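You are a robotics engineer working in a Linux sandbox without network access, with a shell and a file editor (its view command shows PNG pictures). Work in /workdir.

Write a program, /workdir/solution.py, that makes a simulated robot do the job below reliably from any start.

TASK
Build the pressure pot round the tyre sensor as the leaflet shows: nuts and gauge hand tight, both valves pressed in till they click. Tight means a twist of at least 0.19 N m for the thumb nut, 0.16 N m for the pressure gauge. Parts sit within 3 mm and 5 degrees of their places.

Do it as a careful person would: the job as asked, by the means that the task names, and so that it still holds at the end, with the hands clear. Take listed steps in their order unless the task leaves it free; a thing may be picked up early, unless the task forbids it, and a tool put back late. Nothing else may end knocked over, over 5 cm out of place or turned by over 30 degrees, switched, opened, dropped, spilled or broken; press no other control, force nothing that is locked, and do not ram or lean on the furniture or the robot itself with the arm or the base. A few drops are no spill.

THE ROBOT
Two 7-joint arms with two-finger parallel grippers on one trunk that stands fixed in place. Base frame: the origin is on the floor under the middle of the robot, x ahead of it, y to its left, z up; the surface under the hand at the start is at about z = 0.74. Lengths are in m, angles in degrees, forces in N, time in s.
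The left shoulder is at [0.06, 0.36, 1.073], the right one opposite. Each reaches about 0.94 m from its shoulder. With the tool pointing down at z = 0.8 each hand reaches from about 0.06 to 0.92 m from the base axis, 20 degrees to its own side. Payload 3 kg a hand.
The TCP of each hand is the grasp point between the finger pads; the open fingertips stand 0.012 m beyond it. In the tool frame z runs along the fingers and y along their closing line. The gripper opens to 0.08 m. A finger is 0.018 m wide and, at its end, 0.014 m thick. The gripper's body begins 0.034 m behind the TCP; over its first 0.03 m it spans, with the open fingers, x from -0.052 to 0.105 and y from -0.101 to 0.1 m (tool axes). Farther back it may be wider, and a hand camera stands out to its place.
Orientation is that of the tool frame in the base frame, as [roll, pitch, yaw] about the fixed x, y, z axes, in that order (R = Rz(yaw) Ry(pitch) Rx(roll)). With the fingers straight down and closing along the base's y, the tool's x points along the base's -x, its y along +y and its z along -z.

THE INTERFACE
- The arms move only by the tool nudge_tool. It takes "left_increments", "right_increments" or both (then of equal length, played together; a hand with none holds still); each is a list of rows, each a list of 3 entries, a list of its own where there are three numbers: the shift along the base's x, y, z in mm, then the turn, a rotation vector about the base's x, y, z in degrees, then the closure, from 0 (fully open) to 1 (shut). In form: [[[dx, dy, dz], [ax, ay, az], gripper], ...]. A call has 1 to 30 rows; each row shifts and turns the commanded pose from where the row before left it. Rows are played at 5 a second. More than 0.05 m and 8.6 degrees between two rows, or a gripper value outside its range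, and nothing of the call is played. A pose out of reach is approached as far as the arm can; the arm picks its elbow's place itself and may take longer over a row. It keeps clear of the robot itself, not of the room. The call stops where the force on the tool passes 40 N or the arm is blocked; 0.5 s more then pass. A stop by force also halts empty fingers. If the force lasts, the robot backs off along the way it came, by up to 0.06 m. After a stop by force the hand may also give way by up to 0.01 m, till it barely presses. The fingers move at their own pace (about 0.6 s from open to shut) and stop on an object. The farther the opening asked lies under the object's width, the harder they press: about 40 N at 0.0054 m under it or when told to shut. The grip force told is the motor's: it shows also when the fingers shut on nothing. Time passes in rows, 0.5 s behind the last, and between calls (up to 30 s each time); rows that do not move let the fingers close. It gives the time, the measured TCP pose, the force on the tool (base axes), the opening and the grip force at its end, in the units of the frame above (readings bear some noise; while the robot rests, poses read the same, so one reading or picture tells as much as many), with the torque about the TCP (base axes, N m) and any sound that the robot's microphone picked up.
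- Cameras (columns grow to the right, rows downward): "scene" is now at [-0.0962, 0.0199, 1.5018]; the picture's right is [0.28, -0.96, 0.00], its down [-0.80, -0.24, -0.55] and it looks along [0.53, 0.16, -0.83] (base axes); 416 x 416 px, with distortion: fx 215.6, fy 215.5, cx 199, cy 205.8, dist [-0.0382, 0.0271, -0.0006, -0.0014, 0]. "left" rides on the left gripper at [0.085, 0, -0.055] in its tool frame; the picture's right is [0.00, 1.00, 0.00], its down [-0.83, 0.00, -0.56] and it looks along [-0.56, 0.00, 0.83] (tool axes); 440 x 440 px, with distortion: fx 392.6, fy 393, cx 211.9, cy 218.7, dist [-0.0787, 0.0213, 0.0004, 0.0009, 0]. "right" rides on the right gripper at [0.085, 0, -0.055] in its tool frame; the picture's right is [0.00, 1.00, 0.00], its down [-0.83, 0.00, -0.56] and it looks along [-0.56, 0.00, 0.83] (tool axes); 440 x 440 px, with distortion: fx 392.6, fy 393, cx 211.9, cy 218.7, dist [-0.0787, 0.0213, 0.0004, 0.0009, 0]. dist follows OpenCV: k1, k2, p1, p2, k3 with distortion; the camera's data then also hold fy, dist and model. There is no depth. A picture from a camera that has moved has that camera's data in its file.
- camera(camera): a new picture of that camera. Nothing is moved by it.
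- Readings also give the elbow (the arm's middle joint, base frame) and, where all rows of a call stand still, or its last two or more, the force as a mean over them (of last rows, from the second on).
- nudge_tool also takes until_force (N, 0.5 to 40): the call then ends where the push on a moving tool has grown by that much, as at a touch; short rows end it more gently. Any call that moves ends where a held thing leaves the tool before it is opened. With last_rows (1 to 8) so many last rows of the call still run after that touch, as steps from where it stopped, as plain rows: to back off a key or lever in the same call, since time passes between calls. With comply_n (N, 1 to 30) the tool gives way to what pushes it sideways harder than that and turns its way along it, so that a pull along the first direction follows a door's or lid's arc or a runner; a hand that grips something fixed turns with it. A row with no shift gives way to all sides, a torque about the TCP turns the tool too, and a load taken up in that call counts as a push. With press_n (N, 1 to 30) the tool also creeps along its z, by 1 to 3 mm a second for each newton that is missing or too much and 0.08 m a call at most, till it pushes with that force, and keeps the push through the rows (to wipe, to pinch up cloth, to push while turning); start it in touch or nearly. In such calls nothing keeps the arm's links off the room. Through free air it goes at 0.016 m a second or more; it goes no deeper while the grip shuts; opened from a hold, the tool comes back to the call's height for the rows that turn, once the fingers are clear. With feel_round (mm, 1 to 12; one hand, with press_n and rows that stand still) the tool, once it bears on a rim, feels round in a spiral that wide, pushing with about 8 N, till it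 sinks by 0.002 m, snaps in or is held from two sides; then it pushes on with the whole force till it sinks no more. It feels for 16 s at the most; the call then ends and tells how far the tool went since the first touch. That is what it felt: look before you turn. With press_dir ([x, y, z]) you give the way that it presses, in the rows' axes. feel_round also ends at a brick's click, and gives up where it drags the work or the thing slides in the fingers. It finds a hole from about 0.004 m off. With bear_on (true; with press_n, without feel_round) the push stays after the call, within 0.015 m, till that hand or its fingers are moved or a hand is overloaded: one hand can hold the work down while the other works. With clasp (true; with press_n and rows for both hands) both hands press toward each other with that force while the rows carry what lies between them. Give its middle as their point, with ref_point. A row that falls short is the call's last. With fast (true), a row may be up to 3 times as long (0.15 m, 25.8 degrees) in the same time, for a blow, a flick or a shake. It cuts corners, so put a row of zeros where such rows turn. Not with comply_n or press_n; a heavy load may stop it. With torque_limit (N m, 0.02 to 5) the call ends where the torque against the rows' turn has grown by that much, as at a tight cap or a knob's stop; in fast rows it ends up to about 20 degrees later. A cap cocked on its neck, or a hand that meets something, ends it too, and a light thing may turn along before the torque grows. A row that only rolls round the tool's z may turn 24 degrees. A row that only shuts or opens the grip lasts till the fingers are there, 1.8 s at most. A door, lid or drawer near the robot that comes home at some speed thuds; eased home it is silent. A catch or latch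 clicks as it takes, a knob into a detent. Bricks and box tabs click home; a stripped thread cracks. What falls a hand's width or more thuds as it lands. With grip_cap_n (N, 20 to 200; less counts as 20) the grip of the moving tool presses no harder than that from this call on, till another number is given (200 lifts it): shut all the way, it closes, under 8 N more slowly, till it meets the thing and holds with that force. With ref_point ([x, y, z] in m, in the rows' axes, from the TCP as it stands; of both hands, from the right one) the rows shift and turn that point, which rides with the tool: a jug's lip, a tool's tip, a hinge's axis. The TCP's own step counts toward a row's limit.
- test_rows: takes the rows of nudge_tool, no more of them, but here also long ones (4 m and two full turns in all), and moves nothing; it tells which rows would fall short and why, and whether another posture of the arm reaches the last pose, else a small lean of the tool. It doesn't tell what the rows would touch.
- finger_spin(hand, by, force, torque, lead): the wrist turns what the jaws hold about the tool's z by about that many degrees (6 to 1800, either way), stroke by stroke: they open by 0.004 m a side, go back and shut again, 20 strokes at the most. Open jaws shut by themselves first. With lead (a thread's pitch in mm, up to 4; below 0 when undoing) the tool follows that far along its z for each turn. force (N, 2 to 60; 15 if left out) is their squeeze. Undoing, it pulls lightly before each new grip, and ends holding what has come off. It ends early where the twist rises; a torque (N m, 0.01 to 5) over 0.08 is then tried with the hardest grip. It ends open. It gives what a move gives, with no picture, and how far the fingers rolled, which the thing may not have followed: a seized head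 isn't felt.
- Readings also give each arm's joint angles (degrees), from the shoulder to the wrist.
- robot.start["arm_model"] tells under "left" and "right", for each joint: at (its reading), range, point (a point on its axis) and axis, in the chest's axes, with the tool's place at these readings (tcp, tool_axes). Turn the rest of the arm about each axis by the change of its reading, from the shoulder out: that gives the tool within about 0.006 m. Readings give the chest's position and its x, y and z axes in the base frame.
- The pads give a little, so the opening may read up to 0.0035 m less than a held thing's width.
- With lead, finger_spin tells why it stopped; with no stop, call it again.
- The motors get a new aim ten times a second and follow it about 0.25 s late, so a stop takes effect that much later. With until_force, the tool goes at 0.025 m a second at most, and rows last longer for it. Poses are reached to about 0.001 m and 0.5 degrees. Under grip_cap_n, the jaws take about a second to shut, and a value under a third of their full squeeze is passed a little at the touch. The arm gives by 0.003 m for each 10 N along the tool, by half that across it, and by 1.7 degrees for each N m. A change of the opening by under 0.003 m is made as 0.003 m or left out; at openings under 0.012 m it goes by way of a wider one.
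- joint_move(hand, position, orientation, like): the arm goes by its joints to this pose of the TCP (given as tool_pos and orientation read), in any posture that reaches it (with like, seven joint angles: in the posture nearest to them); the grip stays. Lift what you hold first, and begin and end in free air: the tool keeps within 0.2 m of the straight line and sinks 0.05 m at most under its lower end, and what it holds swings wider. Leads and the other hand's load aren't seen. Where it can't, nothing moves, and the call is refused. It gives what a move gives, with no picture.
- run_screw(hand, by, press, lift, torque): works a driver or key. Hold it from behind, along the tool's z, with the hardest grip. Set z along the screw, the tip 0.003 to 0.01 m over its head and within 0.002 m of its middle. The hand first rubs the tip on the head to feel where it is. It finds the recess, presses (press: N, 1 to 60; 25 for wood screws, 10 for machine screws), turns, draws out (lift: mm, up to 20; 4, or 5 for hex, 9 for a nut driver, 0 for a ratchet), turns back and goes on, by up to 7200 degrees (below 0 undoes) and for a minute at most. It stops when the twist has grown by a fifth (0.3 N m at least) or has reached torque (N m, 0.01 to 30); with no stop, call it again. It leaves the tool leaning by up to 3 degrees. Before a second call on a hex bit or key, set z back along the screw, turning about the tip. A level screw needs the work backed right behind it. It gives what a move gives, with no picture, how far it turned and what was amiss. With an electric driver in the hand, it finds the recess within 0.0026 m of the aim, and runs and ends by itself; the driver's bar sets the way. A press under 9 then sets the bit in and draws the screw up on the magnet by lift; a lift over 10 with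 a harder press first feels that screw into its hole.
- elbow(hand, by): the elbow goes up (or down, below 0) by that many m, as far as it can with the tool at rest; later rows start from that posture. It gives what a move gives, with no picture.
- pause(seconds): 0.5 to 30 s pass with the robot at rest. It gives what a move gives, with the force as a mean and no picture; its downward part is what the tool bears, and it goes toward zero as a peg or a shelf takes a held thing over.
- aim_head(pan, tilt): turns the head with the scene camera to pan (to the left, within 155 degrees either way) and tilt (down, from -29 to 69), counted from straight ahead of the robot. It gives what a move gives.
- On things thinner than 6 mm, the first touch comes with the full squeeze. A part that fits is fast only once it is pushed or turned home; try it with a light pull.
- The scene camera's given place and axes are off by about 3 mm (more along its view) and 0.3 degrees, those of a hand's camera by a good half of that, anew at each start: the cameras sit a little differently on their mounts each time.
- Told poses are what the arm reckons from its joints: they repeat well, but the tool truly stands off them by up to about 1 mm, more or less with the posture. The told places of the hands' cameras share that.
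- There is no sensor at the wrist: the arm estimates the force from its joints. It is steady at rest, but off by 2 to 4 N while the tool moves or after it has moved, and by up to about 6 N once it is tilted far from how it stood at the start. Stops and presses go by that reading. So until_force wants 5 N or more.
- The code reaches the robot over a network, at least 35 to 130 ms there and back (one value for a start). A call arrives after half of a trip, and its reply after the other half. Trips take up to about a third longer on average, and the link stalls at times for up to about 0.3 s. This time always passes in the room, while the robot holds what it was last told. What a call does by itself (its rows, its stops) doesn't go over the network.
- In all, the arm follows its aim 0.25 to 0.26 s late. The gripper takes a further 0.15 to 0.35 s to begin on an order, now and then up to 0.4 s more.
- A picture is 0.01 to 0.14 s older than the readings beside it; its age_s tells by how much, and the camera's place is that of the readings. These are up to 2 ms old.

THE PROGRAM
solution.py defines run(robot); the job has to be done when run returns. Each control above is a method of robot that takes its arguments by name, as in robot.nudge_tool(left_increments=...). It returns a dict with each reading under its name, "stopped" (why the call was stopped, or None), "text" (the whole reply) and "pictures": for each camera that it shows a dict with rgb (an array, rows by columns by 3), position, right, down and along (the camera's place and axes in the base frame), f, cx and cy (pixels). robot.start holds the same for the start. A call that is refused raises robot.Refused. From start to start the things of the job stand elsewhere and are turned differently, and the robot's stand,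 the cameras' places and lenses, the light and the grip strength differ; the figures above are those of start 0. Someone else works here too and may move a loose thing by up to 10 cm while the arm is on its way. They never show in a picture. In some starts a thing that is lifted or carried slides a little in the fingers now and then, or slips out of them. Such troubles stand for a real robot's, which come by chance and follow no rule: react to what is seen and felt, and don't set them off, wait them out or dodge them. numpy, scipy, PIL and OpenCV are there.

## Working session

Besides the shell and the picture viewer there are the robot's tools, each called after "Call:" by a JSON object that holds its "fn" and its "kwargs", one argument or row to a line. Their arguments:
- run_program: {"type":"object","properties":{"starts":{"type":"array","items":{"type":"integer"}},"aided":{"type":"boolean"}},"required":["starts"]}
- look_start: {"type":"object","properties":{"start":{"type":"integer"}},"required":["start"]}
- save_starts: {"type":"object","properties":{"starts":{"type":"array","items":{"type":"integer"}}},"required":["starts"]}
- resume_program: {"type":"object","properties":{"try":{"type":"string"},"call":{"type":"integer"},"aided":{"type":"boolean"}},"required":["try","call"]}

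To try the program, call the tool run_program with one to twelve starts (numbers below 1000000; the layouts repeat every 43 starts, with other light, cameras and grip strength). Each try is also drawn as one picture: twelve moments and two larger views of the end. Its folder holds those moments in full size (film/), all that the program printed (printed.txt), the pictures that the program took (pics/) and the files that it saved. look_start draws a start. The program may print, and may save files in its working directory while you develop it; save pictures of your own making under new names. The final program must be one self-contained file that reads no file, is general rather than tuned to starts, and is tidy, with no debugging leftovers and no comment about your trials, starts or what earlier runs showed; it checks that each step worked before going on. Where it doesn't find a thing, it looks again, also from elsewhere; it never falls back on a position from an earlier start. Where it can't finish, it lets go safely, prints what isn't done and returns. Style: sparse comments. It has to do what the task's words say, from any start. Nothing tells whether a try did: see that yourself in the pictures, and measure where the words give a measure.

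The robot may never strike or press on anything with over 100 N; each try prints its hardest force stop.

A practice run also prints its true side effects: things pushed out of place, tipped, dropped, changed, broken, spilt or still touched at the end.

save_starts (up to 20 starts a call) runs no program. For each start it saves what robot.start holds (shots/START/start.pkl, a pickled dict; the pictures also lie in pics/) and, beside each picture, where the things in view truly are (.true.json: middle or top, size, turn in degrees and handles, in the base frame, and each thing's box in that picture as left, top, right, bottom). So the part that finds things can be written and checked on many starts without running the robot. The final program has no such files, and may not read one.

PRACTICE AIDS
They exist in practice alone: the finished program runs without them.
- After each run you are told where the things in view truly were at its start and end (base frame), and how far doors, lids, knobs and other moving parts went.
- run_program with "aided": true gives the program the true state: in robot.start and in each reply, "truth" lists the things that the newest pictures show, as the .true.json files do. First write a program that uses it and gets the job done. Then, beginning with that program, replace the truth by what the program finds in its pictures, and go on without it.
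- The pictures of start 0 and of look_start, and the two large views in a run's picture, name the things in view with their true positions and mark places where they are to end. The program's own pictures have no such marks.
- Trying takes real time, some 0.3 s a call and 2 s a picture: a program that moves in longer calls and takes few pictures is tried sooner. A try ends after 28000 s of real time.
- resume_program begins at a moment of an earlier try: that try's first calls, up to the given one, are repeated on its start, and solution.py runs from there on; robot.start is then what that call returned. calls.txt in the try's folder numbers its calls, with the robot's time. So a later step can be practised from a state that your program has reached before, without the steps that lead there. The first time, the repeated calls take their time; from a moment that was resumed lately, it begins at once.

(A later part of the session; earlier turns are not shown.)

```bash
cd /workdir; cat src/f_plan.py src/d_detect.py
```

```text
STANDOFF = 45.0


class Thing:
    def __init__(self, kind, T):
        self.kind, self.T, self.shape = kind, T, SHAPES[kind]
        self.views, self.seat = [], None

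    @property
    def body(self):
        return self.shape, self.T

    @property
    def centre(self):
        return apply(self.T, MIDDLES[self.kind])


class World:
    """What is known to stand on the table."""

    def __init__(self):
        self.board, self.leaflet, self.brink, self.things = None, None, None, []

    def bodies(self, skip=()):
        fixed = [(shape, T) for shape, T in ((BOARD, self.board), (LEAFLET, self.leaflet)) if T is not None]
        return fixed + [thing.body for thing in self.things if thing not in skip]

    def all(self, kind):
        return [thing for thing in self.things if thing.kind == kind]

    def showing(self, skip=()):
        """The bodies whose colours could be taken for a part's."""
        return [(LEAFLET, self.leaflet), (FLOOR, self.brink)] + [thing.body for thing in self.things if thing not in skip]

    def ground(self, P):
        """The height of the broad surface under each point."""
        level = np.where((abs(apply(inv(self.board), P)[..., :2]) < [165, 400]).all(-1), BOARD_Z, TABLE_Z)
        for thing in self.things:
            if thing.kind == "base" or thing.kind == "lid" and thing.seat is not None:
                for piece in thing.shape[:3:2] if thing.kind == "base" else thing.shape[:1]:
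                    top = apply(thing.T, piece.corners)[:, 2].max()
                    over = distance(P * [1, 1, 0] + (top - 1) * Z, [([piece], thing.T)]) < 0
                    level = np.where(over, np.maximum(level, top), level)
        return level

    def clearance(self, shape, poses, skip=(), enough=30.0):
        """For each pose, how far the shape keeps from everything."""
        poses = np.asarray(poses)
        own = shell(shape, 14)
        points = own @ poses[:, :3, :3].transpose(0, 2, 1) + poses[:, None, :3, 3]
        out = np.minimum(points[..., 2].min(1) - TABLE_Z, enough)
        broad = [(BOARD[:1], self.board), (LEAFLET, self.leaflet)]
        out = np.minimum(out, distance(points, [body for body in broad if body[1] is not None]).min(1))
        small = [thing.body for thing in self.things if thing not in skip]
        if self.board is not None:
            small.append((BOARD[1:], self.board))
        if not small:
            return out
        cloud = np.vstack([apply(T, shell(pieces, 5)) for pieces, T in small])
        cloud = cloud[cloud[:, 2] > points[..., 2].min() - enough]
        low, high = own.min(0) - enough, own.max(0) + enough
        for k, T in enumerate(poses):
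            if out[k] > 0:
                near = apply(inv(T), cloud[cloud[:, 2] > points[k, :, 2].min() - enough])
                near = near[((near > low) & (near < high)).all(1)]
                out[k] = min(out[k], distance(near, [(shape, np.eye(4))]).min(initial=enough))
        return out


def crowding(room, least, ample):
    return np.where(room < least, np.inf, 4 * np.clip((ample - room) / (ample - least), 0, None) ** 2)


class Mover:
    """Takes the hands from place to place, clear of the world and of each other."""

    def __init__(self, robot):
        self.link = Link(robot)
        self.arms = [Arm(self.link, name) for name in ("right", "left")]
        self.world = World()

    def other(self, arm):
        return self.arms[arm is self.arms[0]]

    def limb_room(self, arm, q):
        """For each posture, how far the wrist and the forearm keep from everything, the other arm's foot and resting hand included."""
        points, other = arm.chain.forward(q)[2], self.other(arm)
        forearm = points[:, 4, None] + np.linspace(0, 0.6, 4)[:, None] * (points[:, 3] - points[:, 4])[:, None]
        posts = [np.linalg.norm((forearm - post)[..., :2], axis=-1) - radius
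                 for post, radius in ((other.chain.points[0], 175), (other.rest[:3, 3], 125))]
        return np.minimum.reduce([distance(forearm, self.world.bodies()), forearm[..., 2] - TABLE_Z, *posts]).min(1)

    def strain(self, arm, poses):
        q, short = arm.chain.postures(poses)
        cost = np.where(self.limb_room(arm, q) > 85, arm.chain.strain(q, short), np.inf)
        for T in arm.shunned:
            cost += 6 * (np.linalg.norm(poses[:, :3, 3] - T[:3, 3], axis=1) < 40) * (poses[:, :3, 2] @ T[:3, 2] > 0.96)
        return cost

    def rate(self, arm, poses, opening, skip=(), rise=0.0):
        """The cost of bringing the hand to each pose along its fingers, and of lifting it from there."""
        stands = [poses] + [np.array([ahead(T, -d) for T in poses]) for d in (STANDOFF / 3, STANDOFF)]
        if rise:
            stands.append(np.array([shifted(T, rise * Z) for T in poses]))
        cost = np.where(poses[:, 2, 2] < 0.05, 0.0, np.inf)
        for stand in stands:
            for shape, least, ample in ((fingers(opening), 0.4, 3.0), (PALM, 2.5, 14)):
                live = np.flatnonzero(np.isfinite(cost))
                if len(live):
                    cost[live] = np.maximum(cost[live], crowding(self.world.clearance(shape, stand[live], skip, ample), least, ample))
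        live = np.flatnonzero(np.isfinite(cost))
        if len(live):
            cost[live] += np.max([self.strain(arm, stand[live]) for stand in (stands[0], *stands[2:])], 0)
        return cost

    def outline(self, arm):
        return PALM + fingers(arm.opening) + (placed(arm.held.shape, arm.hold) if arm.held else [])

    def routes(self, start, goal):
        twist = yaw_of((swing(start[:3, 2], goal[:3, 2]) @ start[:3, :3]).T @ goal[:3, 0])
        for height in (0, 860, 900, 950, 1010, 1080):
            if 0 < height < min(start[2, 3], goal[2, 3]) + 10:
                continue
            up, over = (raised(T, height) for T in (start, goal))
            for roll in (twist, twist - np.copysign(360, twist)):
                yield ((between(start, up, 30) if height > start[2, 3] else []) + between(up, over, twist=roll)
                       + (between(over, goal, 25) if height > goal[2, 3] else []))

    def find_route(self, arm, start, q, goal):
        """Poses that lead to the goal clear of everything and leave the arm in an easy posture, or None."""
        shape, skip = self.outline(arm), [arm.held]
        ends = self.world.clearance(shape, [start, goal], skip)
        easy = arm.chain.forward(arm.easiest(goal)[None])[2][0]
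        for route in self.routes(start, goal):
            along = np.array([T[:3, 3] for T in route])
            need = np.minimum.reduce([np.full(len(route), 20.0)] + [
                end - 1 + 0.15 * np.linalg.norm(along - T[:3, 3], axis=1) for end, T in zip(ends, (start, goal))])
            path = arm.track(route, q) if (self.world.clearance(shape, route, skip) >= need).all() else None
            if path is not None:
                room, last = self.limb_room(arm, path), arm.chain.forward(path[-1:])[2][0]
                if room.min() > min(75, room[0] - 5) and np.linalg.norm(last[4] - easy[4]) < 45 and last[3, 2] > easy[3, 2] - 70:
                    return route
        return None

    def travel(self, arm, goal, alone=True):
        """Take a hand to a pose; one that it fails to reach is shunned from then on."""
        if alone:
            self.park(self.other(arm))
        arm.raise_elbow()
        steep = angle(goal[:3, 2], -Z) > 40 and angle(goal[:3, 2], arm.aim[:3, 2]) > 25
        route = None if steep else self.find_route(arm, arm.aim, arm.joints, goal)
        try:
            if route:
                arm.follow(route)
            else:
                self.swing_over(arm, goal)
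        except Unreachable:
            arm.shunned.append(goal)
            raise

    def swing_over(self, arm, goal):
        """Reach the goal by way of the joints, high above the table."""
        rises = [between(arm.aim, shifted(raised(arm.aim, height), -back * X), 30, twist)
                 for twist in (0, -80, 80) for height in (1060, 1010) for back in (0, 60, -60, 140)]
        rise = next((poses for poses in rises if arm.track(poses) is not None and self.lifts_clear(arm, poses)), None)
        if rise is None:
            raise Unreachable(f"the {arm.name} hand cannot be lifted from there")
        arm.follow(rise)
        for height, back in itertools.product((1060, 1010), (60, 0, 120, -60)):
            over = shifted(raised(goal, height), -back * X)
            if np.isfinite(self.strain(arm, over[None])[0]) and self.swings_clear(arm, arm.easiest(over)):
                if self.find_route(arm, over, arm.easiest(over), goal):
                    with contextlib.suppress(Refusal):
                        arm.jump(over)
                        route = self.find_route(arm, arm.aim, arm.joints, goal)
                        if route:
                            return arm.follow(route)
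        raise Unreachable(f"the {arm.name} hand finds no way there")

    def lifts_clear(self, arm, poses):
        room = self.world.clearance(self.outline(arm), [arm.aim, *poses], [arm.held])
        return room.min() >= min(room[0] - 1, 15)

    def swings_clear(self, arm, q):
        R, p = arm.chain.forward(np.linspace(arm.joints, q, 16))[:2]
        return self.world.clearance(self.outline(arm), [pose(*stand) for stand in zip(p, R)], [arm.held], 40).min() >= 40

    def park(self, arm):
        if np.linalg.norm(arm.aim[:3, 3] - arm.rest[:3, 3]) > 20:
            self.travel(arm, arm.rest, alone=False)

    def viewpoints(self, arm, target, reach, unlike=(), skip=()):
        """Tool poses that centre the target in the picture, and their costs."""
        poses = []
        for yaw in range(-180, 180, 30):
            for pitch in (34, 22, 10, -5):
                R = turn(Z, yaw) @ turn(Y, pitch) @ DOWN
                poses.append(pose(target - R @ (MOUNT[:3, 3] + reach * MOUNT[:3, 2]), R))
        poses = np.array(poses)
        cost = self.strain(arm, poses)
        live = np.flatnonzero(np.isfinite(cost))
        if len(live):
            cost[live] += crowding(self.world.clearance(self.outline(arm), poses[live], [arm.held]), 15, 30)
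        others = self.world.bodies([*skip, arm.held])
        for k in np.flatnonzero(np.isfinite(cost)):
            sight = poses[k, :3, :3] @ MOUNT[:3, 2]
            cost[k] += angle(sight, -Z) / 20 + np.linalg.norm(rotvec(poses[k, :3, :3] @ arm.aim[:3, :3].T)) / 90
            cost[k] += sum(max(0, 38 - angle(sight, target - view.eye)) / 3 for view in unlike)
            cost[k] += 6 * hidden(target + np.array([[8, 0, 5], [-8, 0, 5], [0, 8, 5], [0, -8, 5]]), target - reach * sight, others, 0).mean()
        return poses, cost

    def look(self, target, reach, arm=None, unlike=(), skip=()):
        """Take a picture of the place with the hand that is best suited."""
        options = []
        for hand in [arm] if arm else [a for a in self.arms if not a.held]:
            for farther, penalty in ((0, 0), (70, 2.5)):
                poses, cost = self.viewpoints(hand, target, reach + farther, unlike, skip)
                away = np.linalg.norm(hand.aim[:2, 3] - target[:2]) / 250 - hand.side * target[1] / 300
                options.append((cost.min() + penalty + away, hand, poses[cost.argmin()]))
                if cost.min() < 4:
                    break
        cost, hand, goal = min(options, key=lambda option: option[0])
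        if not np.isfinite(cost):
            raise Unreachable("there is no way to look at that place")
        self.travel(hand, goal)
        return hand.picture()
COLOURS = ("grey", "red", "brass", "blue", "teal", "black", "dark")


def ramp(x, low, high):
    return np.clip((x - low) / (high - low), 0, 1)


def tints(view):
    """Red and blue against green at each pixel; shadows hardly change them."""
    logs = np.log(cv2.GaussianBlur(view.rgb, (0, 0), 0.9) + 2)
    return logs[..., [0, 2]] - logs[..., 1:2]


def board_tint(view, board):
    uv = np.mgrid[4:view.size[0]:6, 4:view.size[1]:6].reshape(2, -1).T
    uv = uv[(abs(apply(inv(board), view.on_level(uv, BOARD_Z))[:, :2]) < [150, 385]).all(1)]
    seen = tints(view)[uv[:, 1], uv[:, 0]]
    tint = np.median(seen[seen[:, 1] <= np.median(seen[:, 1])], 0)
    for _ in range(4):
        tint = np.median(seen[np.linalg.norm(seen - tint, axis=1) < 0.06], 0)
    return tint


def colours(view):
    """How far each pixel has each of the parts' colours."""
    if view.shades is None:
        r, b = np.moveaxis(tints(view) - view.arm.tint, -1, 0)
        red, blue = ramp(r + 0.3 * np.minimum(b, 0), 0.25, 0.5), ramp(b - r, 0.4, 0.5)
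        teal = ramp(-r - 0.37 * b, 0.03, 0.07) * ramp(b, -0.1, -0.03) * (1 - ramp(b, 0.16, 0.24))
        brass = ramp(-b - 1.5 * np.maximum(r, 0) - 4 / (view.light + 1), 0.02, 0.17)
        grey = ramp(b, 0.03, 0.13) * (1 - red) * (1 - blue) * (1 - teal)
        light = cv2.GaussianBlur(view.rgb.mean(-1), (0, 0), 0.9) + 2
        dark = ramp(np.log(cv2.morphologyEx(light, cv2.MORPH_CLOSE, np.ones((91, 91), np.uint8)) / light), 0.45, 0.9)
        dark *= (1 - red) * (1 - brass) * (1 - blue) * ramp(b - r, -0.45, -0.15)
        view.shades = np.stack([grey, red, brass, blue, teal, np.maximum(grey, dark), dark], -1).astype(np.float32)
    return view.shades


def paint(view, bodies, size, origin=0.0, scale=1.0):
    """An image of the bodies that holds the number of each one's colour, counted from one."""
    image = np.zeros(size[::-1], np.uint8)

    def fill(canvas, P, value):
        hull = cv2.convexHull(((view.project(P) - origin) * scale * 16).clip(-1e6, 1e6).astype(np.int32))
        return cv2.fillConvexPoly(canvas, hull, value, cv2.LINE_8, 4)

    pieces = [(piece, T @ piece.at) for shape, T in bodies for piece in shape if piece.colour]
    for piece, at in sorted(pieces, key=lambda item: apply(item[1], item[0].corners)[:, 2].mean()):
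        corners = apply(at, piece.corners)
        corners = corners[(corners - view.eye) @ view.camera[:3, 2] > 5]
        if len(corners) < 3:
            continue
        solid = fill(np.zeros_like(image), corners, 1)
        if piece.mouths:
            near, far = (fill(np.zeros_like(image), apply(at, mouth), 1) for mouth in piece.mouths)
            solid &= ~(near & far)
        image[solid > 0] = COLOURS.index(piece.colour) + 1
    return image


def unexplained(view, bodies):
    """The pixels that neither the fingers nor these bodies take up."""
    taken = paint(view, [*view.covers, *bodies], tuple(view.size))
    return (cv2.dilate(taken, np.ones((5, 5), np.uint8)) == 0).astype(np.float32)


def vacant(view, kind, world, skip):
    """The pixels where a thing may show: clear of all others, or standing out from the pot by its colour."""
    free, colour = unexplained(view, world.showing(skip)), SIGNS[kind][0]
    pot = [thing for thing in world.things if thing not in skip and (thing.kind == "base" or thing.seat is not None)]
    if colour == "grey" or not pot:
        return free
    alike = [([piece for piece in thing.shape if piece.colour == colour], thing.T) for thing in pot]
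    own = colours(view)[..., COLOURS.index("dark" if colour == "black" else colour)] > 0.5
    return np.maximum(free, own * unexplained(view, world.showing([*skip, *pot]) + alike))


class Window:
    """The colours round a place in one view, for laying a shape's silhouette over them."""

    def __init__(self, view, kind, centre, free, slack=0.0):
        self.view, self.kind = view, kind
        density = view.focal[0] / np.linalg.norm(centre - view.eye)
        radius = 1.2 * RADII[kind] + 9
        self.scale = min(2.0, 50 / (radius * density))
        self.half, self.slack = int(radius * density * self.scale), int(slack * density * self.scale)
        self.rim = cv2.getStructuringElement(cv2.MORPH_ELLIPSE, (2 * int(6 * density * self.scale) + 1,) * 2)
        self.middle = view.project(centre)
        reach = self.half + self.slack
        grid = (self.middle + np.moveaxis(np.mgrid[-reach:reach + 1, -reach:reach + 1][::-1], 0, -1) / self.scale).astype(np.float32)
        self.free = cv2.remap(free, grid, None, cv2.INTER_LINEAR)
        own = sorted({COLOURS.index(piece.colour) for piece in SHAPES[kind] if piece.colour})
        self.shades = {k + 1: cv2.remap(colours(view)[..., k], grid, None, cv2.INTER_LINEAR) * self.free for k in own}
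        self.stray = np.max(list(self.shades.values()), 0)

    def scores(self, T):
        """The overlap of silhouette and colours for each shift within the slack."""
        image = paint(self.view, [(SHAPES[self.kind], T)], (2 * self.half + 1,) * 2, self.middle - self.half / self.scale, self.scale)
        body = (image > 0).astype(np.float32)

        def total(picture, mask):
            return cv2.matchTemplate(picture, mask.astype(np.float32), cv2.TM_CCORR)

        right = sum(total(shade, image == k) for k, shade in self.shades.items())
        return right / (0.4 * total(self.free, body) + 0.6 * body.sum() + total(self.stray, cv2.dilate(body, self.rim) - body) + 1)

    def best(self, T):
        scores = self.scores(T)
        row, column = np.unravel_index(scores.argmax(), scores.shape)
        centre = apply(T, MIDDLES[self.kind])
        there = self.view.on_level(self.view.project(centre) + (np.array([column, row]) - self.slack) / self.scale, centre[2])[0]
        return float(scores.max()), shifted(T, there - centre)


def directions(n):
    k = np.arange(n) + 0.5
    z = 1 - 2 * k / n
    return [np.sqrt(1 - h * h) * heading(137.508 * a) + h * Z for a, h in zip(k, z)]


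MIDDLES = {kind: Z * (shell(shape, 5)[:, 2].max() / 2 if kind != "base" else DISC_TOP) for kind, shape in SHAPES.items()}
RADII = {kind: np.linalg.norm(shell(shape, 5) - MIDDLES[kind], axis=1).max() for kind, shape in SHAPES.items()}
TUMBLES = [np.eye(3), turn(X, 180)] + [swing(Z, d) for d in directions(170)]
ATTITUDES = {kind: [np.eye(3)] for kind in SHAPES} | {kind: TUMBLES for kind in ("safety valve", "filler valve", "nut")} | {
    kind: [turn(Z, a) for a in range(0, period, 6)] for kind, period in (("base", 360), ("sensor", 360), ("lid", 120))}
# How each kind shows from above: its main colour in a ring of these radii, this high over the board.
SIGNS = {"base": ("blue", 55, 78, 16), "seal": ("red", 48, 57, 10), "tube": ("teal", 48, 55, 54), "lid": ("grey", 0, 57, 14),
         "gauge": ("grey", 0, 25, 42), "sensor": ("black", 0, 22, 10), "safety valve": ("red", 0, 11, 8),
         "filler valve": ("brass", 0, 11, 8), "nut": ("black", 0, 12, 8), "washer": ("grey", 3, 9, 10)}
TILTS = {"safety valve": 12, "filler valve": 12, "nut": 12, "sensor": 10, "gauge": 2, "seal": 0.6, "washer": 1, "lid": 1}
LIFTS = {"seal": 8, "lid": 8, "washer": 8, "gauge": 3}
SHINY = ("lid", "washer", "gauge")


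def resting(kind, R, place, world):
    """The pose of a thing that lies at this place in this attitude."""
    corners = (np.vstack([apply(piece.at, piece.corners) for piece in SHAPES[kind]]) - MIDDLES[kind]) @ R.T + [*place[:2], 0]
    ground = BOARD_Z if kind == "base" else world.ground(corners)
    height = (ground - corners[:, 2]).max()
    height = max(height, BOARD_Z - corners[:, 2].min() + LIFTS[kind]) if kind in LIFTS else height
    return pose(np.array([*place[:2], height]) - R @ MIDDLES[kind], R)


def spots(kind, views, frees, world, count):
    """The likeliest places for a kind of thing on and round the board."""
    colour, inner, outer, level = SIGNS[kind]
    grid = apply(world.board, np.moveaxis(np.mgrid[-280:320:2.0, -600:600:2.0, level:level + 1], 0, -1)[:, :, 0])
    total, weight = np.zeros((2, *grid.shape[:2]), np.float32)
    for view, free in zip(views, frees):
        uv = view.project(grid).astype(np.float32)
        central = np.exp(-np.square((uv - view.centre) / view.focal).sum(-1) * 12)
        total += cv2.remap(colours(view)[..., COLOURS.index(colour)] * free, uv, None, cv2.INTER_LINEAR) * central
        weight += cv2.remap(np.ones_like(free), uv, None, cv2.INTER_LINEAR) * central
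    reach = int(0.65 * outer + 3)
    r = 2 * np.hypot(*np.mgrid[-reach:reach + 1, -reach:reach + 1])
    ring, beyond = (r >= inner) & (r <= outer), (r > 1.1 * outer + 2) & (r <= 2 * reach)
    vote = cv2.filter2D(total / (weight + 1e-4), -1, ring / ring.sum() - 0.7 * beyond / beyond.sum())
    peaks = np.argwhere((vote == ndimage.maximum_filter(vote, int(outer) + 3)) & (vote > 0.12))
    return [grid[i, j] for i, j in sorted(peaks, key=lambda peak: -vote[tuple(peak)])[:count]]


def guess(kind, view, free, place, world, slack):
    """The pose near this place whose silhouette suits the colours best, and its overlap."""
    window = Window(view, kind, apply(resting(kind, np.eye(3), place, world), MIDDLES[kind]), free, slack)
    return max((window.best(resting(kind, R, place, world)) for R in ATTITUDES[kind]), key=lambda found: found[0])


def overlaps(kind, T, views, frees):
    return [float(Window(v, kind, apply(T, MIDDLES[kind]), free).scores(T).max()) for v, free in zip(views, frees)]


def centred(T, windows):
    """The pose shifted so that the silhouette lies on its colours in every window, and the mean overlap."""
    middle = MIDDLES[windows[0].kind]
    centre = apply(T, middle)
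    H, g, scores = 0.02 * np.eye(3), 0.02 * centre, []
    for window in windows:
        score, there = window.best(T)
        ray = unit(apply(there, middle) - window.view.eye)
        across = (np.eye(3) - np.outer(ray, ray)) * score ** 2
        H, g = H + across, g + across @ window.view.eye
        scores.append(score)
    return shifted(T, np.linalg.solve(H, g) - centre), np.mean(scores)


def refit(kind, T, views, spread, covers=(), widths=(3.0, 1.5, 0.8)):
    """Fit a kind of thing to the edges, turning it about its middle."""
    middle = pose(MIDDLES[kind])
    found, share = fit(views, placed(SHAPES[kind], inv(middle)), T @ middle, spread, widths, covers, 2.0)
    return found @ inv(middle), share


def locate(kind, views, last, world, skip, slack):
    """The pose of a thing near its last one, with how well its colours and its edges bear it out."""
    frees = [vacant(view, kind, world, skip) for view in views]
    first = guess(kind, views[0], frees[0], apply(last, MIDDLES[kind]), world, slack)[1]
    T = centred(first, [Window(view, kind, apply(first, MIDDLES[kind]), free, 12) for view, free in zip(views, frees)])[0]
    starts = [T]
    if kind in LIFTS:
        ray = first[:3, 3] - views[0].eye
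        starts += [first, shifted(first, ray * (world.ground(first[:3, 3]) - first[2, 3]) / ray[2])]
    if ATTITUDES[kind] is TUMBLES:
        centre = apply(T, MIDDLES[kind])
        windows = [Window(view, kind, centre, free, 5) for view, free in zip(views, frees)]
        tries = sorted((centred(pose(centre - R @ MIDDLES[kind], R), windows) for R in TUMBLES), key=lambda t: -t[1])[:60]
        tries.sort(key=lambda t: -t[1] - 2 * support(views, SHAPES[kind], t[0], width=2.0))
        starts = [T for T, _ in tries[:6]] + [resting(kind, np.eye(3), centre, world)]
    tilt = TILTS.get(kind, 0.3)
    found = []
    for T in starts + [last]:
        T, share = refit(kind, T, views, [2, 2, 2, tilt, tilt, max(tilt, 4)], world.bodies(skip), (4, 3, 2, 1.2, 0.8))
        found.append((T, overlaps(kind, T, views, frees), share))
    T, colour, share = max(found, key=lambda fitted: np.mean(fitted[1]) + 2 * fitted[2])
    return T, max(colour) if kind in SHINY else np.mean(colour), share


def search(kind, views, world, skip=(), count=1):
    """Poses of things of a kind that the views show and that are not accounted for yet."""
    frees = [vacant(view, kind, world, skip) for view in views]
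    found = []
    for place in spots(kind, views, frees, world, 2 * count + 3):
        k = min(range(len(views)), key=lambda k: np.linalg.norm(views[k].project(place) - views[k].size * [0.5, 0.42]))
        found.append(guess(kind, views[k], frees[k], place, world, 8 + 0.3 * RADII[kind]))
    chosen = []
    for score, T in sorted(found, key=lambda item: -item[0]):
        if len(chosen) < count and all(gap(T[:3, 3], U[:3, 3]) > RADII[kind] for _, U in chosen):
            chosen.append((score, T))
    return chosen


def paleness(view):
    """High for the board and the paper, low for wood."""
    return tints(view) @ np.float32([-1, 1])


def rectangle(depth, width):
    return Block((-depth / 2, depth / 2), (-width / 2, width / 2), (0, 0)).outline(25)


def find_sheet(views, contrasts, outline, frame, ranges, steps):
    """The place and yaw at which an outline stands out best from its surroundings."""
    edge, along = outline
    for step in steps:
        pitches = (step, step, step / 5)
        places = np.stack(np.meshgrid(*[np.arange(a, b + 0.01, d) for (a, b), d in zip(ranges, pitches)]), -1).reshape(-1, 3)
        turns = turn(np.outer(places[:, 2], Z)).transpose(0, 2, 1)
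        bands = [apply(frame, edge + inset * np.cross(Z, along)) @ turns + places[:, None] * [1, 1, 0] for inset in (step + 2, -step - 2)]
        total, count = 0, 0
        for view, contrast in zip(views, contrasts):
            inner, outer = (ndimage.map_coordinates(contrast, np.moveaxis(view.project(band), -1, 0)[::-1], order=1, cval=np.nan)
                            for band in bands)
            total += np.nansum(np.tanh((inner - outer) / 0.1), 1)
            count += np.isfinite(inner - outer).sum(1)
        scores = total / np.maximum(count, len(edge) / 2)
        best = places[scores.argmax()]
        ranges = [(c - 1.5 * d, c + 1.5 * d) for c, d in zip(best, pitches)]
    return flat(best[0], best[1], 0, best[2]), float(scores.max())


def find_furniture(view):
    """The board and the leaflet in the head's picture, and how well the worse of them shows."""
    pale = paleness(view)
    board, board_score = find_sheet([view], [pale], rectangle(330, 800), pose(BOARD_Z * Z),
                                    [(350, 850), (-250, 400), (-14, 14)], (14, 5, 2))
    x, y, _ = board[:3, 3]
    face = pose(TABLE_Z * Z, turn(Y, -70)) @ pose((141, 0, 0))
    leaflet, leaflet_score = find_sheet([view], [pale + 0.3 * np.log(view.light + 2)], rectangle(282, 420), face,
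                                        [(x + 150, x + 380), (y - 200, y + 200), (-17, 17)], (14, 5, 2))
    return shifted(board, BOARD_Z * Z), shifted(leaflet, TABLE_Z * Z), min(board_score, leaflet_score)


def refine_board(views, board):
    ranges = [(c - d, c + d) for c, d in zip((*board[:2, 3], yaw_of(board[:3, 0])), (24, 24, 3))]
    contrasts = [np.where(unexplained(view, []) > 0, paleness(view), np.nan) for view in views]
    rough, _ = find_sheet(views, contrasts, rectangle(330, 800), pose(BOARD_Z * Z), ranges, (6, 2))
    return fit(views, BOARD, shifted(rough, BOARD_Z * Z), [3, 3, 0, 0, 0, 0.5], (3, 1.5), spacing=5)[0]


def find_brink(views, board):
    """The table's front edge, with the dark floor beyond it."""
    x, y, _ = apply(board, [-165, 0, 0])
    line = Wire([[0, 450, 0], [0, -450, 0]]).lines(None, 20)
    contrasts = [np.where(unexplained(view, []) > 0, 0.15 * np.log(view.light + 2), np.nan) for view in views]
    brink, score = find_sheet(views, contrasts, line, pose(TABLE_Z * Z), [(x - 150, x - 20), (y, y), (-10, 10)], (6, 2))
    return shifted(brink, TABLE_Z * Z) if score > 0.25 else flat(x - 130, y, TABLE_Z)


def refine_leaflet(views, leaflet):
    """The leaflet's pose from its foot, where the hands' pictures show that."""
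    x, y, _ = leaflet[:3, 3]
    yaw = yaw_of(leaflet[:3, 0])
    contrasts = [np.where(unexplained(view, []) > 0, paleness(view) + 0.3 * np.log(view.light + 2), np.nan) for view in views]
    foot, score = find_sheet(views, contrasts, Wire([[0, 200, 0], [0, -200, 0]]).lines(None, 10), pose(TABLE_Z * Z),
                             [(x - 30, x + 30), (y, y), (yaw - 5, yaw + 5)], (4, 2, 1))
    log("leaflet", r1(score, 2), six(leaflet), six(foot))  #D
    return shifted(foot, TABLE_Z * Z) if score > 0.5 else shifted(leaflet, -8 * X)
```

```bash
cd /workdir; cat src/e_arm.py src/j_run.py src/b_models.py; cat dev/x_dev.py dev/x_fast.py dev/x_end.py dev/build.py
```

```text
LET_GO = "left the tool"
STRETCHED = 28.0


class Trouble(Exception):
    """A step did not go as it should."""


class Unreachable(Trouble):
    """No posture does what is wanted."""


class Refusal(Trouble):
    """The robot did not take a call."""


class Slipped(Trouble):
    """What a hand held has left it."""


class Chain:
    """The kinematics of one arm, for many postures at once."""

    def __init__(self, model, chest):
        self.at = np.array(model["at"], float)
        self.low, self.high = np.array(model["range"], float).T
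        self.points = apply(chest, 1000 * np.array(model["point"]))
        self.axes = unit(np.array(model["axis"]) @ chest[:3, :3].T)
        self.tool = chest @ pose(1000 * np.array(model["tcp"]), np.array(model["tool_axes"]).T)

    def forward(self, q):
        R, p = np.tile(np.eye(3), (len(q), 1, 1)), np.zeros((len(q), 3))
        points, axes = [], []
        for k in range(7):
            points.append(R @ self.points[k] + p)
            axes.append(R @ self.axes[k])
            R = R @ turn(np.outer(q[:, k] - self.at[k], self.axes[k]))
            p = points[-1] - R @ self.points[k]
        return R @ self.tool[:3, :3], R @ self.tool[:3, 3] + p, np.stack(points, 1), np.stack(axes, 1)

    def solve(self, poses, seed, rounds):
        """Joint angles for the poses with the last joint left unbounded, and how far each falls short."""
        q = np.array(np.broadcast_to(seed, (len(poses), 7)), float)
        for _ in range(rounds + 1):
            R, p, points, axes = self.forward(q)
            error = np.c_[(poses[:, :3, 3] - p) / 300, np.radians(rotvec(poses[:, :3, :3] @ R.transpose(0, 2, 1)))]
            if abs(error).max() < 2e-5:
                break
            J = np.concatenate([np.cross(axes, p[:, None] - points) / 300, axes], 2)
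            step = (J @ np.linalg.solve(J.transpose(0, 2, 1) @ J + 2e-3 * np.eye(6), error[..., None]))[..., 0]
            q += np.degrees(step * np.minimum(1, 0.3 / (abs(step).max(1, keepdims=True) + 1e-9)))
            q[:, :6] = np.clip(q[:, :6], self.low[:6], self.high[:6])
        return q, 300 * np.linalg.norm(error, axis=1)

    def postures(self, poses):
        """Joint angles near the rest posture, whatever the roll about the tool."""
        upright = np.array([pose(T[:3, 3], swing(self.tool[:3, 2], T[:3, 2]) @ self.tool[:3, :3]) for T in poses])
        keys, first, back = np.unique(upright.round(2).reshape(-1, 16), axis=0, return_index=True, return_inverse=True)
        q, short = self.solve(upright[first], self.at, 30)
        q, short = q[back.ravel()], short[back.ravel()]
        R, _, _, axes = self.forward(q)
        middle = (self.low[6] + self.high[6]) / 2
        q[:, 6] = middle + wrap(q[:, 6] + (rotvec(poses[:, :3, :3] @ R.transpose(0, 2, 1)) * axes[:, 6]).sum(1) - middle)
        return q, short

    def strain(self, q, short):
        """Nought for an easy posture, growing towards the joints' limits, a stretched arm or wrist and the elbow swung over."""
        room = np.minimum(q - self.low, self.high - q)
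        cost = (np.clip(1 - room / 35, 0, None) ** 2).sum(1) * 4 + np.clip((60 - q[:, 3]) / 20, 0, None) ** 2
        cost += np.clip((abs(q[:, 2]) - 90) / 30, 0, None) ** 2 + np.clip((22 - q[:, 5]) / 10, 0, 2.2) ** 2
        return np.where((short < 1) & (room.min(1) > 4) & (q[:, 3] > STRETCHED + 5), cost, np.inf)

    def roll_room(self, q):
        """How far the wrist can still roll in the sense of screwing in, and against it."""
        room = self.high[6] - q[6], q[6] - self.low[6]
        return room if self.axes[6] @ self.tool[:3, 2] > 0 else room[::-1]


def between(A, B, stride=40.0, twist=None):
    """Poses from A to B, one a row, rolling by the given twist about the tool."""
    lean = rotvec(swing(A[:3, 2], B[:3, 2]))
    if twist is None:
        twist = yaw_of((turn(lean) @ A[:3, :3]).T @ B[:3, 0])
    shift = B[:3, 3] - A[:3, 3]
    n = int(max(np.linalg.norm(shift) / stride, np.hypot(np.linalg.norm(lean), twist) / 8.2)) + 1
    return [pose(A[:3, 3] + k / n * shift, turn(lean, k / n) @ A[:3, :3] @ turn(Z, twist * k / n)) for k in range(1, n + 1)]


def ahead(T, d):
    return shifted(T, d * T[:3, 2])


def raised(T, height):
    return shifted(T, Z * max(0, height - T[2, 3]))


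class Link:
    """The robot and its latest readings."""

    def __init__(self, robot):
        self.robot, self.state, self.sounds = robot, robot.start, []

    def call(self, name, **arguments):
        try:
            reply = getattr(self.robot, name)(**arguments)
        except self.robot.Refused as refusal:
            raise Refusal(f"{name} was refused: {refusal}") from None
        if "time_s" in reply:
            self.state = reply
        if reply.get("heard"):
            self.sounds.append(str(reply["heard"]))
            log("heard", reply["heard"])  #D
        return reply


class Arm:
    def __init__(self, link, name):
        self.link, self.name = link, name
        self.side = 1 if name == "left" else -1
        state = link.state
        chest = pose(1000 * np.array(state["chest position"]), np.array(state["chest axes"]).T)
        self.chain = Chain(state["arm_model"][name], chest)
        self.aim, self.closure = self.tool, 0.0
        self.rest, self.shunned = pose((360, 440 * self.side, 1080), DOWN), []
        self.mount, self.tint = MOUNT, None
        self.held, self.hold, self.grasp, self.mishaps = None, None, None, 0

    def reading(self, what):
        return np.array(self.link.state[f"{self.name}_{what}"], float)

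    @property
    def tool(self):
        return pose(1000 * self.reading("tool_pos"), Rotation.from_euler("xyz", self.reading("orientation"), degrees=True).as_matrix())

    @property
    def joints(self):
        return self.reading("joint angles")

    @property
    def opening(self):
        return 1000 * float(self.reading("grip_width"))

    def rows(self, poses):
        return [[(B[:3, 3] - A[:3, 3]).tolist(), rotvec(B[:3, :3] @ A[:3, :3].T).tolist(), self.closure]
                for A, B in zip([self.aim, *poses], poses)]

    def play(self, poses, **options):
        for k in range(0, len(poses), 30):
            chunk = poses[k:k + 30]
            reply = self.link.call("nudge_tool", **{self.name + "_increments": self.rows(chunk)}, **options)
            self.aim = self.tool if reply["stopped"] or "press_n" in options else chunk[-1]
            if reply["stopped"]:
                self.check_hold()
                break
        return reply

    def check_hold(self):
        if self.held and (LET_GO in (self.link.state["stopped"] or "") or self.opening < self.grasp.width / 3):
            raise Slipped(f"the {self.held.kind} slipped out of the fingers")

    def follow(self, poses):
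        """Go through the poses in free air."""
        goal = poses[-1]
        for _ in range(3):
            reply = self.play(poses)
            miss = inv(goal) @ self.tool
            if not reply["stopped"] and np.linalg.norm(miss[:3, 3]) < 3.5 and np.linalg.norm(rotvec(miss[:3, :3])) < 2:
                return
            log("short", six(miss), reply["stopped"])  #D
            self.aim = self.tool
            if np.linalg.norm(miss[:3, 3]) > 15 or reply["stopped"] and LET_GO not in reply["stopped"]:
                break
            poses = between(self.aim, goal, 5)
        raise Unreachable(f"the {self.name} hand did not get there: {reply['stopped']}")

    def line(self, T, stride=20.0):
        self.follow(between(self.aim, T, stride))

    def trim(self, T, within=0.35, tries=4):
        """Take out what the arm's friction leaves between the tool and the pose."""
        for _ in range(tries):
            now = self.tool
            error = T[:3, 3] - now[:3, 3]
            if np.linalg.norm(error) < within:
                break
            self.play([pose(self.aim[:3, 3] + 0.7 * error, T[:3, :3])])

    def guarded(self, T, force, stride=4.0):
        """Move until something pushes back; tells whether it did."""
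        return bool(self.play(between(self.aim, T, stride), until_force=force)["stopped"])

    def feel_in(self, width=3, force=8):
        self.play([self.aim], press_n=force, feel_round=width, press_dir=[0, 0, -1])
        log("feel", news(self.link.state))  #D

    def grip(self, opening, **options):
        self.closure = float(np.clip(1 - opening / 80, 0, 1))
        return self.play([self.aim], **options)

    def picture(self):
        return View(self.link.call("camera", camera=self.name)["pictures"][self.name], self)

    def track(self, poses, q=None):
        """The joint angles with which the arm would follow these poses, or None if it cannot."""
        chain, path = self.chain, [self.joints if q is None else q]
        least = min(2, min(chain.roll_room(path[0])) - 4)
        for T in poses:
            seed = path[-1].copy()
            seed[3] = max(seed[3], STRETCHED + 4)
            q, short = chain.solve(T[None], seed, 3)
            if short[0] > 6 or q[0, 3] < STRETCHED or min(chain.roll_room(q[0])) < least:
                return None
            path.append(q[0])

    def easiest(self, T):
        return self.chain.postures(T[None])[0][0]

    def raise_elbow(self):
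        easy, real = self.chain.forward(np.array([self.easiest(self.aim), self.joints]))[2][:, 3, 2]
        if easy - real > 25:
            self.link.call("elbow", hand=self.name, by=float(easy - real) / 1000)
            log("elbow", r1(easy - real), r1(self.joints, 0), r1(self.easiest(self.aim), 0), six(inv(self.aim) @ self.tool))  #D
            self.aim = self.tool

    def jump(self, T):
        """Go by the joints to the easiest posture for a pose."""
        self.link.call("joint_move", hand=self.name, position=(T[:3, 3] / 1000).tolist(), like=self.easiest(T).tolist(),
                       orientation=Rotation.from_matrix(T[:3, :3]).as_euler("xyz", degrees=True).tolist())
        log("jump", r1(self.joints, 0), r1(self.easiest(T), 0), six(inv(T) @ self.tool), news(self.link.state))  #D
        self.aim = self.tool
        self.check_hold()
def run(robot):
    job = Builder(robot)
    begin(job)  #D
    try:
        job.survey()
        job.measure(job.loose("base"))
        job.build()
        epilogue(job)  #D
    except Trouble as trouble:
        print(f"Stopped: {trouble}.")
    finally:
        job.withdraw()
        left = [kind + (" (tightening)" if finish == job.tighten else "") for kind, _, _, finish in job.steps()[job.step:]]
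        print("Not done: " + ", ".join(left) + "." if left else "The pot is built.")
ROD_RADIUS, ROD_TOP, PLATE_TOP, DISC_TOP, SOCKET_TOP = 61.0, 106.0, 16.0, 26.0, 30.0
SEAL_HEIGHT, TUBE_HEIGHT, LID_PLATE, LID_TOP, WASHER_HEIGHT = 5.0, 55.0, 8.0, 28.0, 3.0
LID_LEVEL = PLATE_TOP + 2 * SEAL_HEIGHT + TUBE_HEIGHT
RODS = [ROD_RADIUS * heading(a) for a in (0, 120, 240)]
SOCKETS = {"safety valve": np.array([-78.0, -55.0, SOCKET_TOP]), "filler valve": np.array([-78.0, 55.0, SOCKET_TOP])}
VALVE_STEM, GAUGE_STEM, BRACKET_HEIGHT = 11.7, 9.0, 6.0
STEM = pose((14.5, 0, 8.3), turn(Y, 69.7))

SHAPES = {
    "base": [Block((-96.6, 77.3), (-79.4, 79.4), (2.3, PLATE_TOP - 0.3), colour="blue"), Block((-94, 75), (-77, 77), (0, 2), rims="", colour=None),
             Round(46.7, PLATE_TOP, 22, rims="t", wall=False), Round(45.6, 22, DISC_TOP, rims="t", wall=False),
             Block((-23.5, 11.5), (-36, 36), (DISC_TOP, DISC_TOP + BRACKET_HEIGHT), rims="", colour=None),
             Round(10.8, PLATE_TOP, SOCKET_TOP - 0.2, 3.7, pose(SOCKETS["safety valve"] * [1, 1, 0]), holes="t", colour="red"),
             Round(10.8, PLATE_TOP, SOCKET_TOP - 0.2, 6.05, pose(SOCKETS["filler valve"] * [1, 1, 0]), holes="t", colour="brass"),
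             *[Round(2.95, PLATE_TOP, ROD_TOP - 1.3, at=pose(p), rims="") for p in RODS],
             *[Round(2.15, ROD_TOP - 1.3, ROD_TOP - 0.3, at=pose(p), rims="t", wall=False) for p in RODS]],
    "safety valve": [Round(3.4, 0, 11.5, rims="b"), Round(7.8, 11.5, 29.5, rims="b", colour="red"),
                     Round(9.75, 29.5, 37.2, colour="red")],
    "filler valve": [Round(4.8, 0, 11.6, rims="b", colour="brass"), Round(8.8, 11.6, 27.6, colour="brass"),
                     Round(6, 27.6, 29.5, rims="", wall=False, colour="brass"), Round(3.6, 29.5, 47.3, rims="t", colour="brass")],
    "sensor": [Block((-14.5, 14.5), (-33, 33), (0.1, 13.1), 8, colour="black"), Block((-8.1, 8.1), (3.8, 26.1), (13.4, 13.41), rims="t"),
               Round(6.7, 3, 20, at=STEM, rims="t"), Round(4.4, 20, 31, at=STEM, rims="", wall=False),
               Round(3.7, 31, 37.5, at=STEM, colour="brass")],
    "seal": [Round(56.4, 0.3, SEAL_HEIGHT - 0.6, 48.3, colour="red")],
    "tube": [Round(54.45, 0, TUBE_HEIGHT - 1, 48.4, colour="teal")],
    "lid": [Round(56.9, 0.2, LID_PLATE - 0.3, arcs=lambda a: abs(wrap(a, 120)) > 11.5),
            Round(16.1, LID_PLATE - 0.3, LID_TOP - 0.8, 6.35, holes="t"),
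            *[Round(12, 0.2, LID_PLATE - 0.3, 3.45, flat(*p, yaw_of(p)), arcs=lambda a: abs(wrap(a)) < 112) for p in RODS]],
    "washer": [Round(8.8, 0, WASHER_HEIGHT, 3.8)],
    "nut": [Round(7.4, 0, 5, 3.1, rims="b", colour="brass"), Round(12.6, 5, 14.3, 3.4, colour="black")],
    "gauge": [Round(5, 0, 18.5, rims="b", colour="brass"), Round(24.9, 18.5, 34.7, colour="black"), Round(25.3, 34.7, 39.8, rims="t"),
              Round(22.4, 39.8, 39.81, rims="t", wall=False)],
}

# The board's frame lies on its top face, x away from the robot.
PEGS = [np.array([-35.0, y, 8.0]) for y in (-150, -205, -260)]
HOLDER_TOP = 14.3
HOLDERS = {kind: Round(radius, 0, HOLDER_TOP, bore, flat(x, -330, 0), holes="t")
           for kind, x, radius, bore in (("safety valve", -75, 12.2, 4.3), ("filler valve", 0, 13.6, 5.6), ("gauge", 95, 13.6, 5.6))}
RAILS = [Block((x - 60, x + 60), (y + s - 2.5, y + s + 2.5), (0, 8), rims="t")
         for x, y in ((85, 330), (-65, 330), (80, -190)) for s in (-30, 30)]
BOARD = [Block((-165, 165), (-400, 400), (TABLE_Z - BOARD_Z, 0), rims="t"), *HOLDERS.values(), *RAILS,
         *[Round(5.5, 0, 8, at=pose(p * [1, 1, 0]), rims="", wall=False) for p in PEGS]]
FLOOR = [Block((x, x + 100), (y, y + 200), (-1, 0)) for x in (-299, -199, -99) for y in range(-700, 700, 200)]
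# The leaflet's frame lies on the table at the middle of its front foot.
LEAFLET = [Block((-2, 100), (-222, 222), (0, 290), at=pose(R=turn(Y, 20)))]

MOUNT = pose((85, 0, -54.45), np.array([Y, -unit([0.8266, 0, 0.5628]), unit([-0.5628, 0, 0.8266])]).T)
PAD_OUTLINE = np.array([
    [9.81, 8.74, -2.06], [9.82, 8.52, 9.22], [9.68, -1.95, 9.11], [1.66, 0.23, 13.06], [1.49, 0.29, 11.02],
    [-3.29, 0.22, 13.18], [-8.02, 0.21, 11.98], [-10.3, 0.5, 7.39], [-6.39, 0.48, 2.37], [-9.46, 0.25, 1.98],
    [-6.73, -0.85, -5.9], [-7.22, 7.55, -5.82]])
TIP = 12.0
PALM = [Block((-23.5, 23.5), (-103, 103), (-70, -34)), Block((-31, 31), (-103, 103), (-120, -70)),
        Block((-53, -23), (-19, 19), (-80, -41)),
        Block((-20, 20), (-18, 18), (-26, 1), at=MOUNT @ pose(R=turn(Z, 90))),
        Block((23, 80), (-7, 7), (-100, -70)), Round(47, -260, -107)]


@functools.lru_cache(64)
def fingers(opening):
    half = opening / 2
    return [Block((-w, w), sorted((s * (half + a), s * (half + b))), zs)
            for s in (-1, 1) for w, a, b, zs in ((9, 0, 14.5, (-6, TIP)), (10, 7, 21, (-16, -6)), (11, 11, 27, (-34, -16)))]


def pad_outlines(opening):
    return [Wire((PAD_OUTLINE + Y * opening / 2) * [1, s, 1]) for s in (-1, 1)]
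import pickle,time,os,json
TRUTH=[None]; CLOCK=[None]; CAP=[2200,4200]
import builtins
def log(*a):
    if os.environ.get('OFFLINE') or not os.path.exists('solution.py') or os.getcwd()=='/workdir': return builtins.print(*a)
    with open('log.txt','a') as f: builtins.print('%4d'%(CLOCK[0].state.get('time_s',0) if CLOCK[0] else 0),*a,file=f)
def print(*a,**k): builtins.print(int(CLOCK[0].state.get('time_s',0)) if CLOCK[0] else 0,*a); os.path.exists('log.txt') and log('>>',*a)
KNOWN=('time_s','left_','right_','left j','right j','chest','head pan')
def news(r): return ' | '.join(l for l in r['text'].split('\n') if not l.startswith(KNOWN))
def keep(job,name):
    name='k%02d_%s'%(getattr(job,'step',0),name)
    while os.path.exists(name+'.pkl'): name+='+'
    w=job.world; out={'arm_model':job.model,'world':(w.board,w.leaflet,w.brink),'things':[{k:v for k,v in vars(t).items() if k not in('shape','views')} for t in w.things],
      'step':getattr(job,'step',0),'time':job.link.state['time_s'],'calls':job.link.robot.n,
      'arms':[(a.mount,a.tint,a.aim,a.closure,a.held and a.held.kind,a.hold,a.grasp and vars(a.grasp)) for a in job.arms]}
    pickle.dump(out,open(name+'.pkl','wb'))
def restore(robot,cls,f):
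    d=pickle.load(open(f,'rb')); robot.start.setdefault('arm_model',d['arm_model']); robot.n=d.get('calls',0)
    if 'time_s' not in robot.start: robot.start=dict(robot.pause(seconds=.5),arm_model=d['arm_model'])
    job=cls(robot); job.model=d['arm_model']; w=job.world; w.board,w.leaflet,w.brink=d['world']; job.step=d.get('step',0); CLOCK[0]=job.link
    for v in d['things']: t=Thing(v['kind'],v['T']); v.pop('shape',0); vars(t).update(v); w.things.append(t)
    for a,(m,tint,aim,c,held,hold,g) in zip(job.arms,d['arms']):
        a.mount,a.tint,a.aim,a.closure,a.hold=m,tint,aim,c,hold; a.aim=aim if np.linalg.norm(aim[:3,3]-a.tool[:3,3])<2 else (print('REPLAY OFF',a.name,six(inv(aim)@a.tool)),a.tool)[1]; a.held=held and Thing(held,np.eye(4))
        if g: a.grasp=Hold(None,0,0); vars(a.grasp).update(g)
    return job
def fresh(robot,cls):
    j=cls(robot); j.model=robot.start['arm_model']; CLOCK[0]=j.link; return j
r1=lambda x,n=1:np.round(x,n).tolist()
def six(T): return r1(np.r_[T[:3,3],rotvec(T[:3,:3])])
def snap(name,view,bodies,half=None):
    im=cv2.resize(np.clip(view.rgb[...,::-1]*120/np.median(view.rgb),0,255).astype(np.uint8),None,fx=2,fy=2,interpolation=cv2.INTER_CUBIC)
    view=copy.copy(view); view.covers=view.covers[:1]
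    for k,(shape,T) in enumerate(bodies):
        for u in Trace(view,shape,T,3,[b for j,b in enumerate(bodies) if j!=k],4).uv: cv2.circle(im,tuple(np.round((u*2+.5)*8).astype(int)),6,(0,255,0),-1,cv2.LINE_AA,3)
    cv2.imwrite(name+'.jpg',im,[cv2.IMWRITE_JPEG_QUALITY,88])
class Tape:
    def __init__(s,robot): s.r=robot; s.start=robot.start; s.Refused=robot.Refused; s.tape=[]; s.n=0
    def __getattr__(s,name):
        def f(**k):
            s.n+=1
            if s.n>CAP[0] or CLOCK[0] and CLOCK[0].state.get('time_s',0)>CAP[1]: raise SystemError('CAP')
            try: r=getattr(s.r,name)(**k)
            except s.Refused as e: s.tape.append((name,k,str(e))); raise
            s.tape.append((name,k,r)); TRUTH[0]=r.get('truth') or TRUTH[0]; return r
        return f
def taped(fn):
    def run(robot):
        t=Tape(robot)
        if getattr(robot,'offline',0)==1: return fn(t)
        try: fn(t)
        except Exception as e:
            import traceback; print('CRASH',repr(e),' < '.join('%s:%d'%(f.name,f.lineno) for f in traceback.extract_tb(e.__traceback__)[::-1][:6]))
        finally:
            pickle.dump((t.start,t.tape[:400]),open('tape.pkl','wb'))
            for k in range(400,len(t.tape),400): pickle.dump(t.tape[k:k+400],open('tape%d.pkl'%(k//400),'wb'))
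    return run
def where(e):
    import traceback; return ' < '.join(f.name for f in traceback.extract_tb(e.__traceback__)[::-1][:5])
def begin(j): j.model=j.link.state['arm_model']; CLOCK[0]=j.link
def epilogue(j): pass

NAMES={'base':'pot base','seal':'rubber seal','tube':'pot tube','lid':'pot lid','gauge':'pressure gauge','sensor':'sealed tyre sensor','safety valve':'safety valve','filler valve':'filler valve','washer':'thick washer','nut':'thumb nut'}
def true_of(thing):
    T=TRUTH[0]; T=T.get('things',T) if isinstance(T,dict) else T
    return min((t for t in T or [] if t['name']==NAMES[thing.kind]),key=lambda t:np.linalg.norm(np.array(t['centre'])*1e3-thing.centre),default=None)
def versus(thing):
    try:
        t=true_of(thing)
        return '' if not t else 'TRUE d=%s tilt %s/%d yaw %s z %s'%(r1(thing.centre-1e3*np.array(t['centre'])),t['tilt'],angle(thing.T[:3,2],Z),t['yaw'],t['centre'][2])
    except Exception as e: return repr(e)
def _run_down(self, arm, thing):
    arm.grip(HOLDS[thing.kind][0].width + 8); self.release(arm, HOLDS[thing.kind][0].width + 8)
def _check(self, thing, seat):
    thing.seat = shifted(thing.seat, 3 * Z); off = self.inspect(thing)
    if np.linalg.norm(off[:2, 3]) > 3 or angle(off[:3, 2], Z) > 8:
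        thing.seat = None
        raise Trouble(f"the {thing.kind} is not on its thread")
    thing.seat = shifted(thing.seat, off[2, 3] * Z); thing.T = self.base.T @ thing.seat
Builder.run_down=_run_down; Builder.check_thread=_check
_steps=Builder.steps
Builder.steps=lambda j:[s for s in _steps(j) if s[3]!=j.tighten]
CAP[:]=[1500,2200]
run=taped(run)
import sys,glob
final='--final' in sys.argv; args=[a for a in sys.argv[1:] if a!='--final']
skip=[a[1:] for a in args if a.startswith('-')]
parts=[open(f).read().strip('\n') for f in sorted(glob.glob('/workdir/src/*.py')) if not any(f.split('/')[-1].startswith(k) for k in skip)]
parts+=[open('/workdir/dev/'+a).read().strip('\n') for a in args if not a.startswith('-')]
text='\n\n\n'.join(parts)+'\n'
if final: text=''.join(l for l in text.splitlines(True) if not l.rstrip().endswith('#D'))
compile(text,'solution.py','exec')
open('/workdir/solution.py','w').write(text)
```

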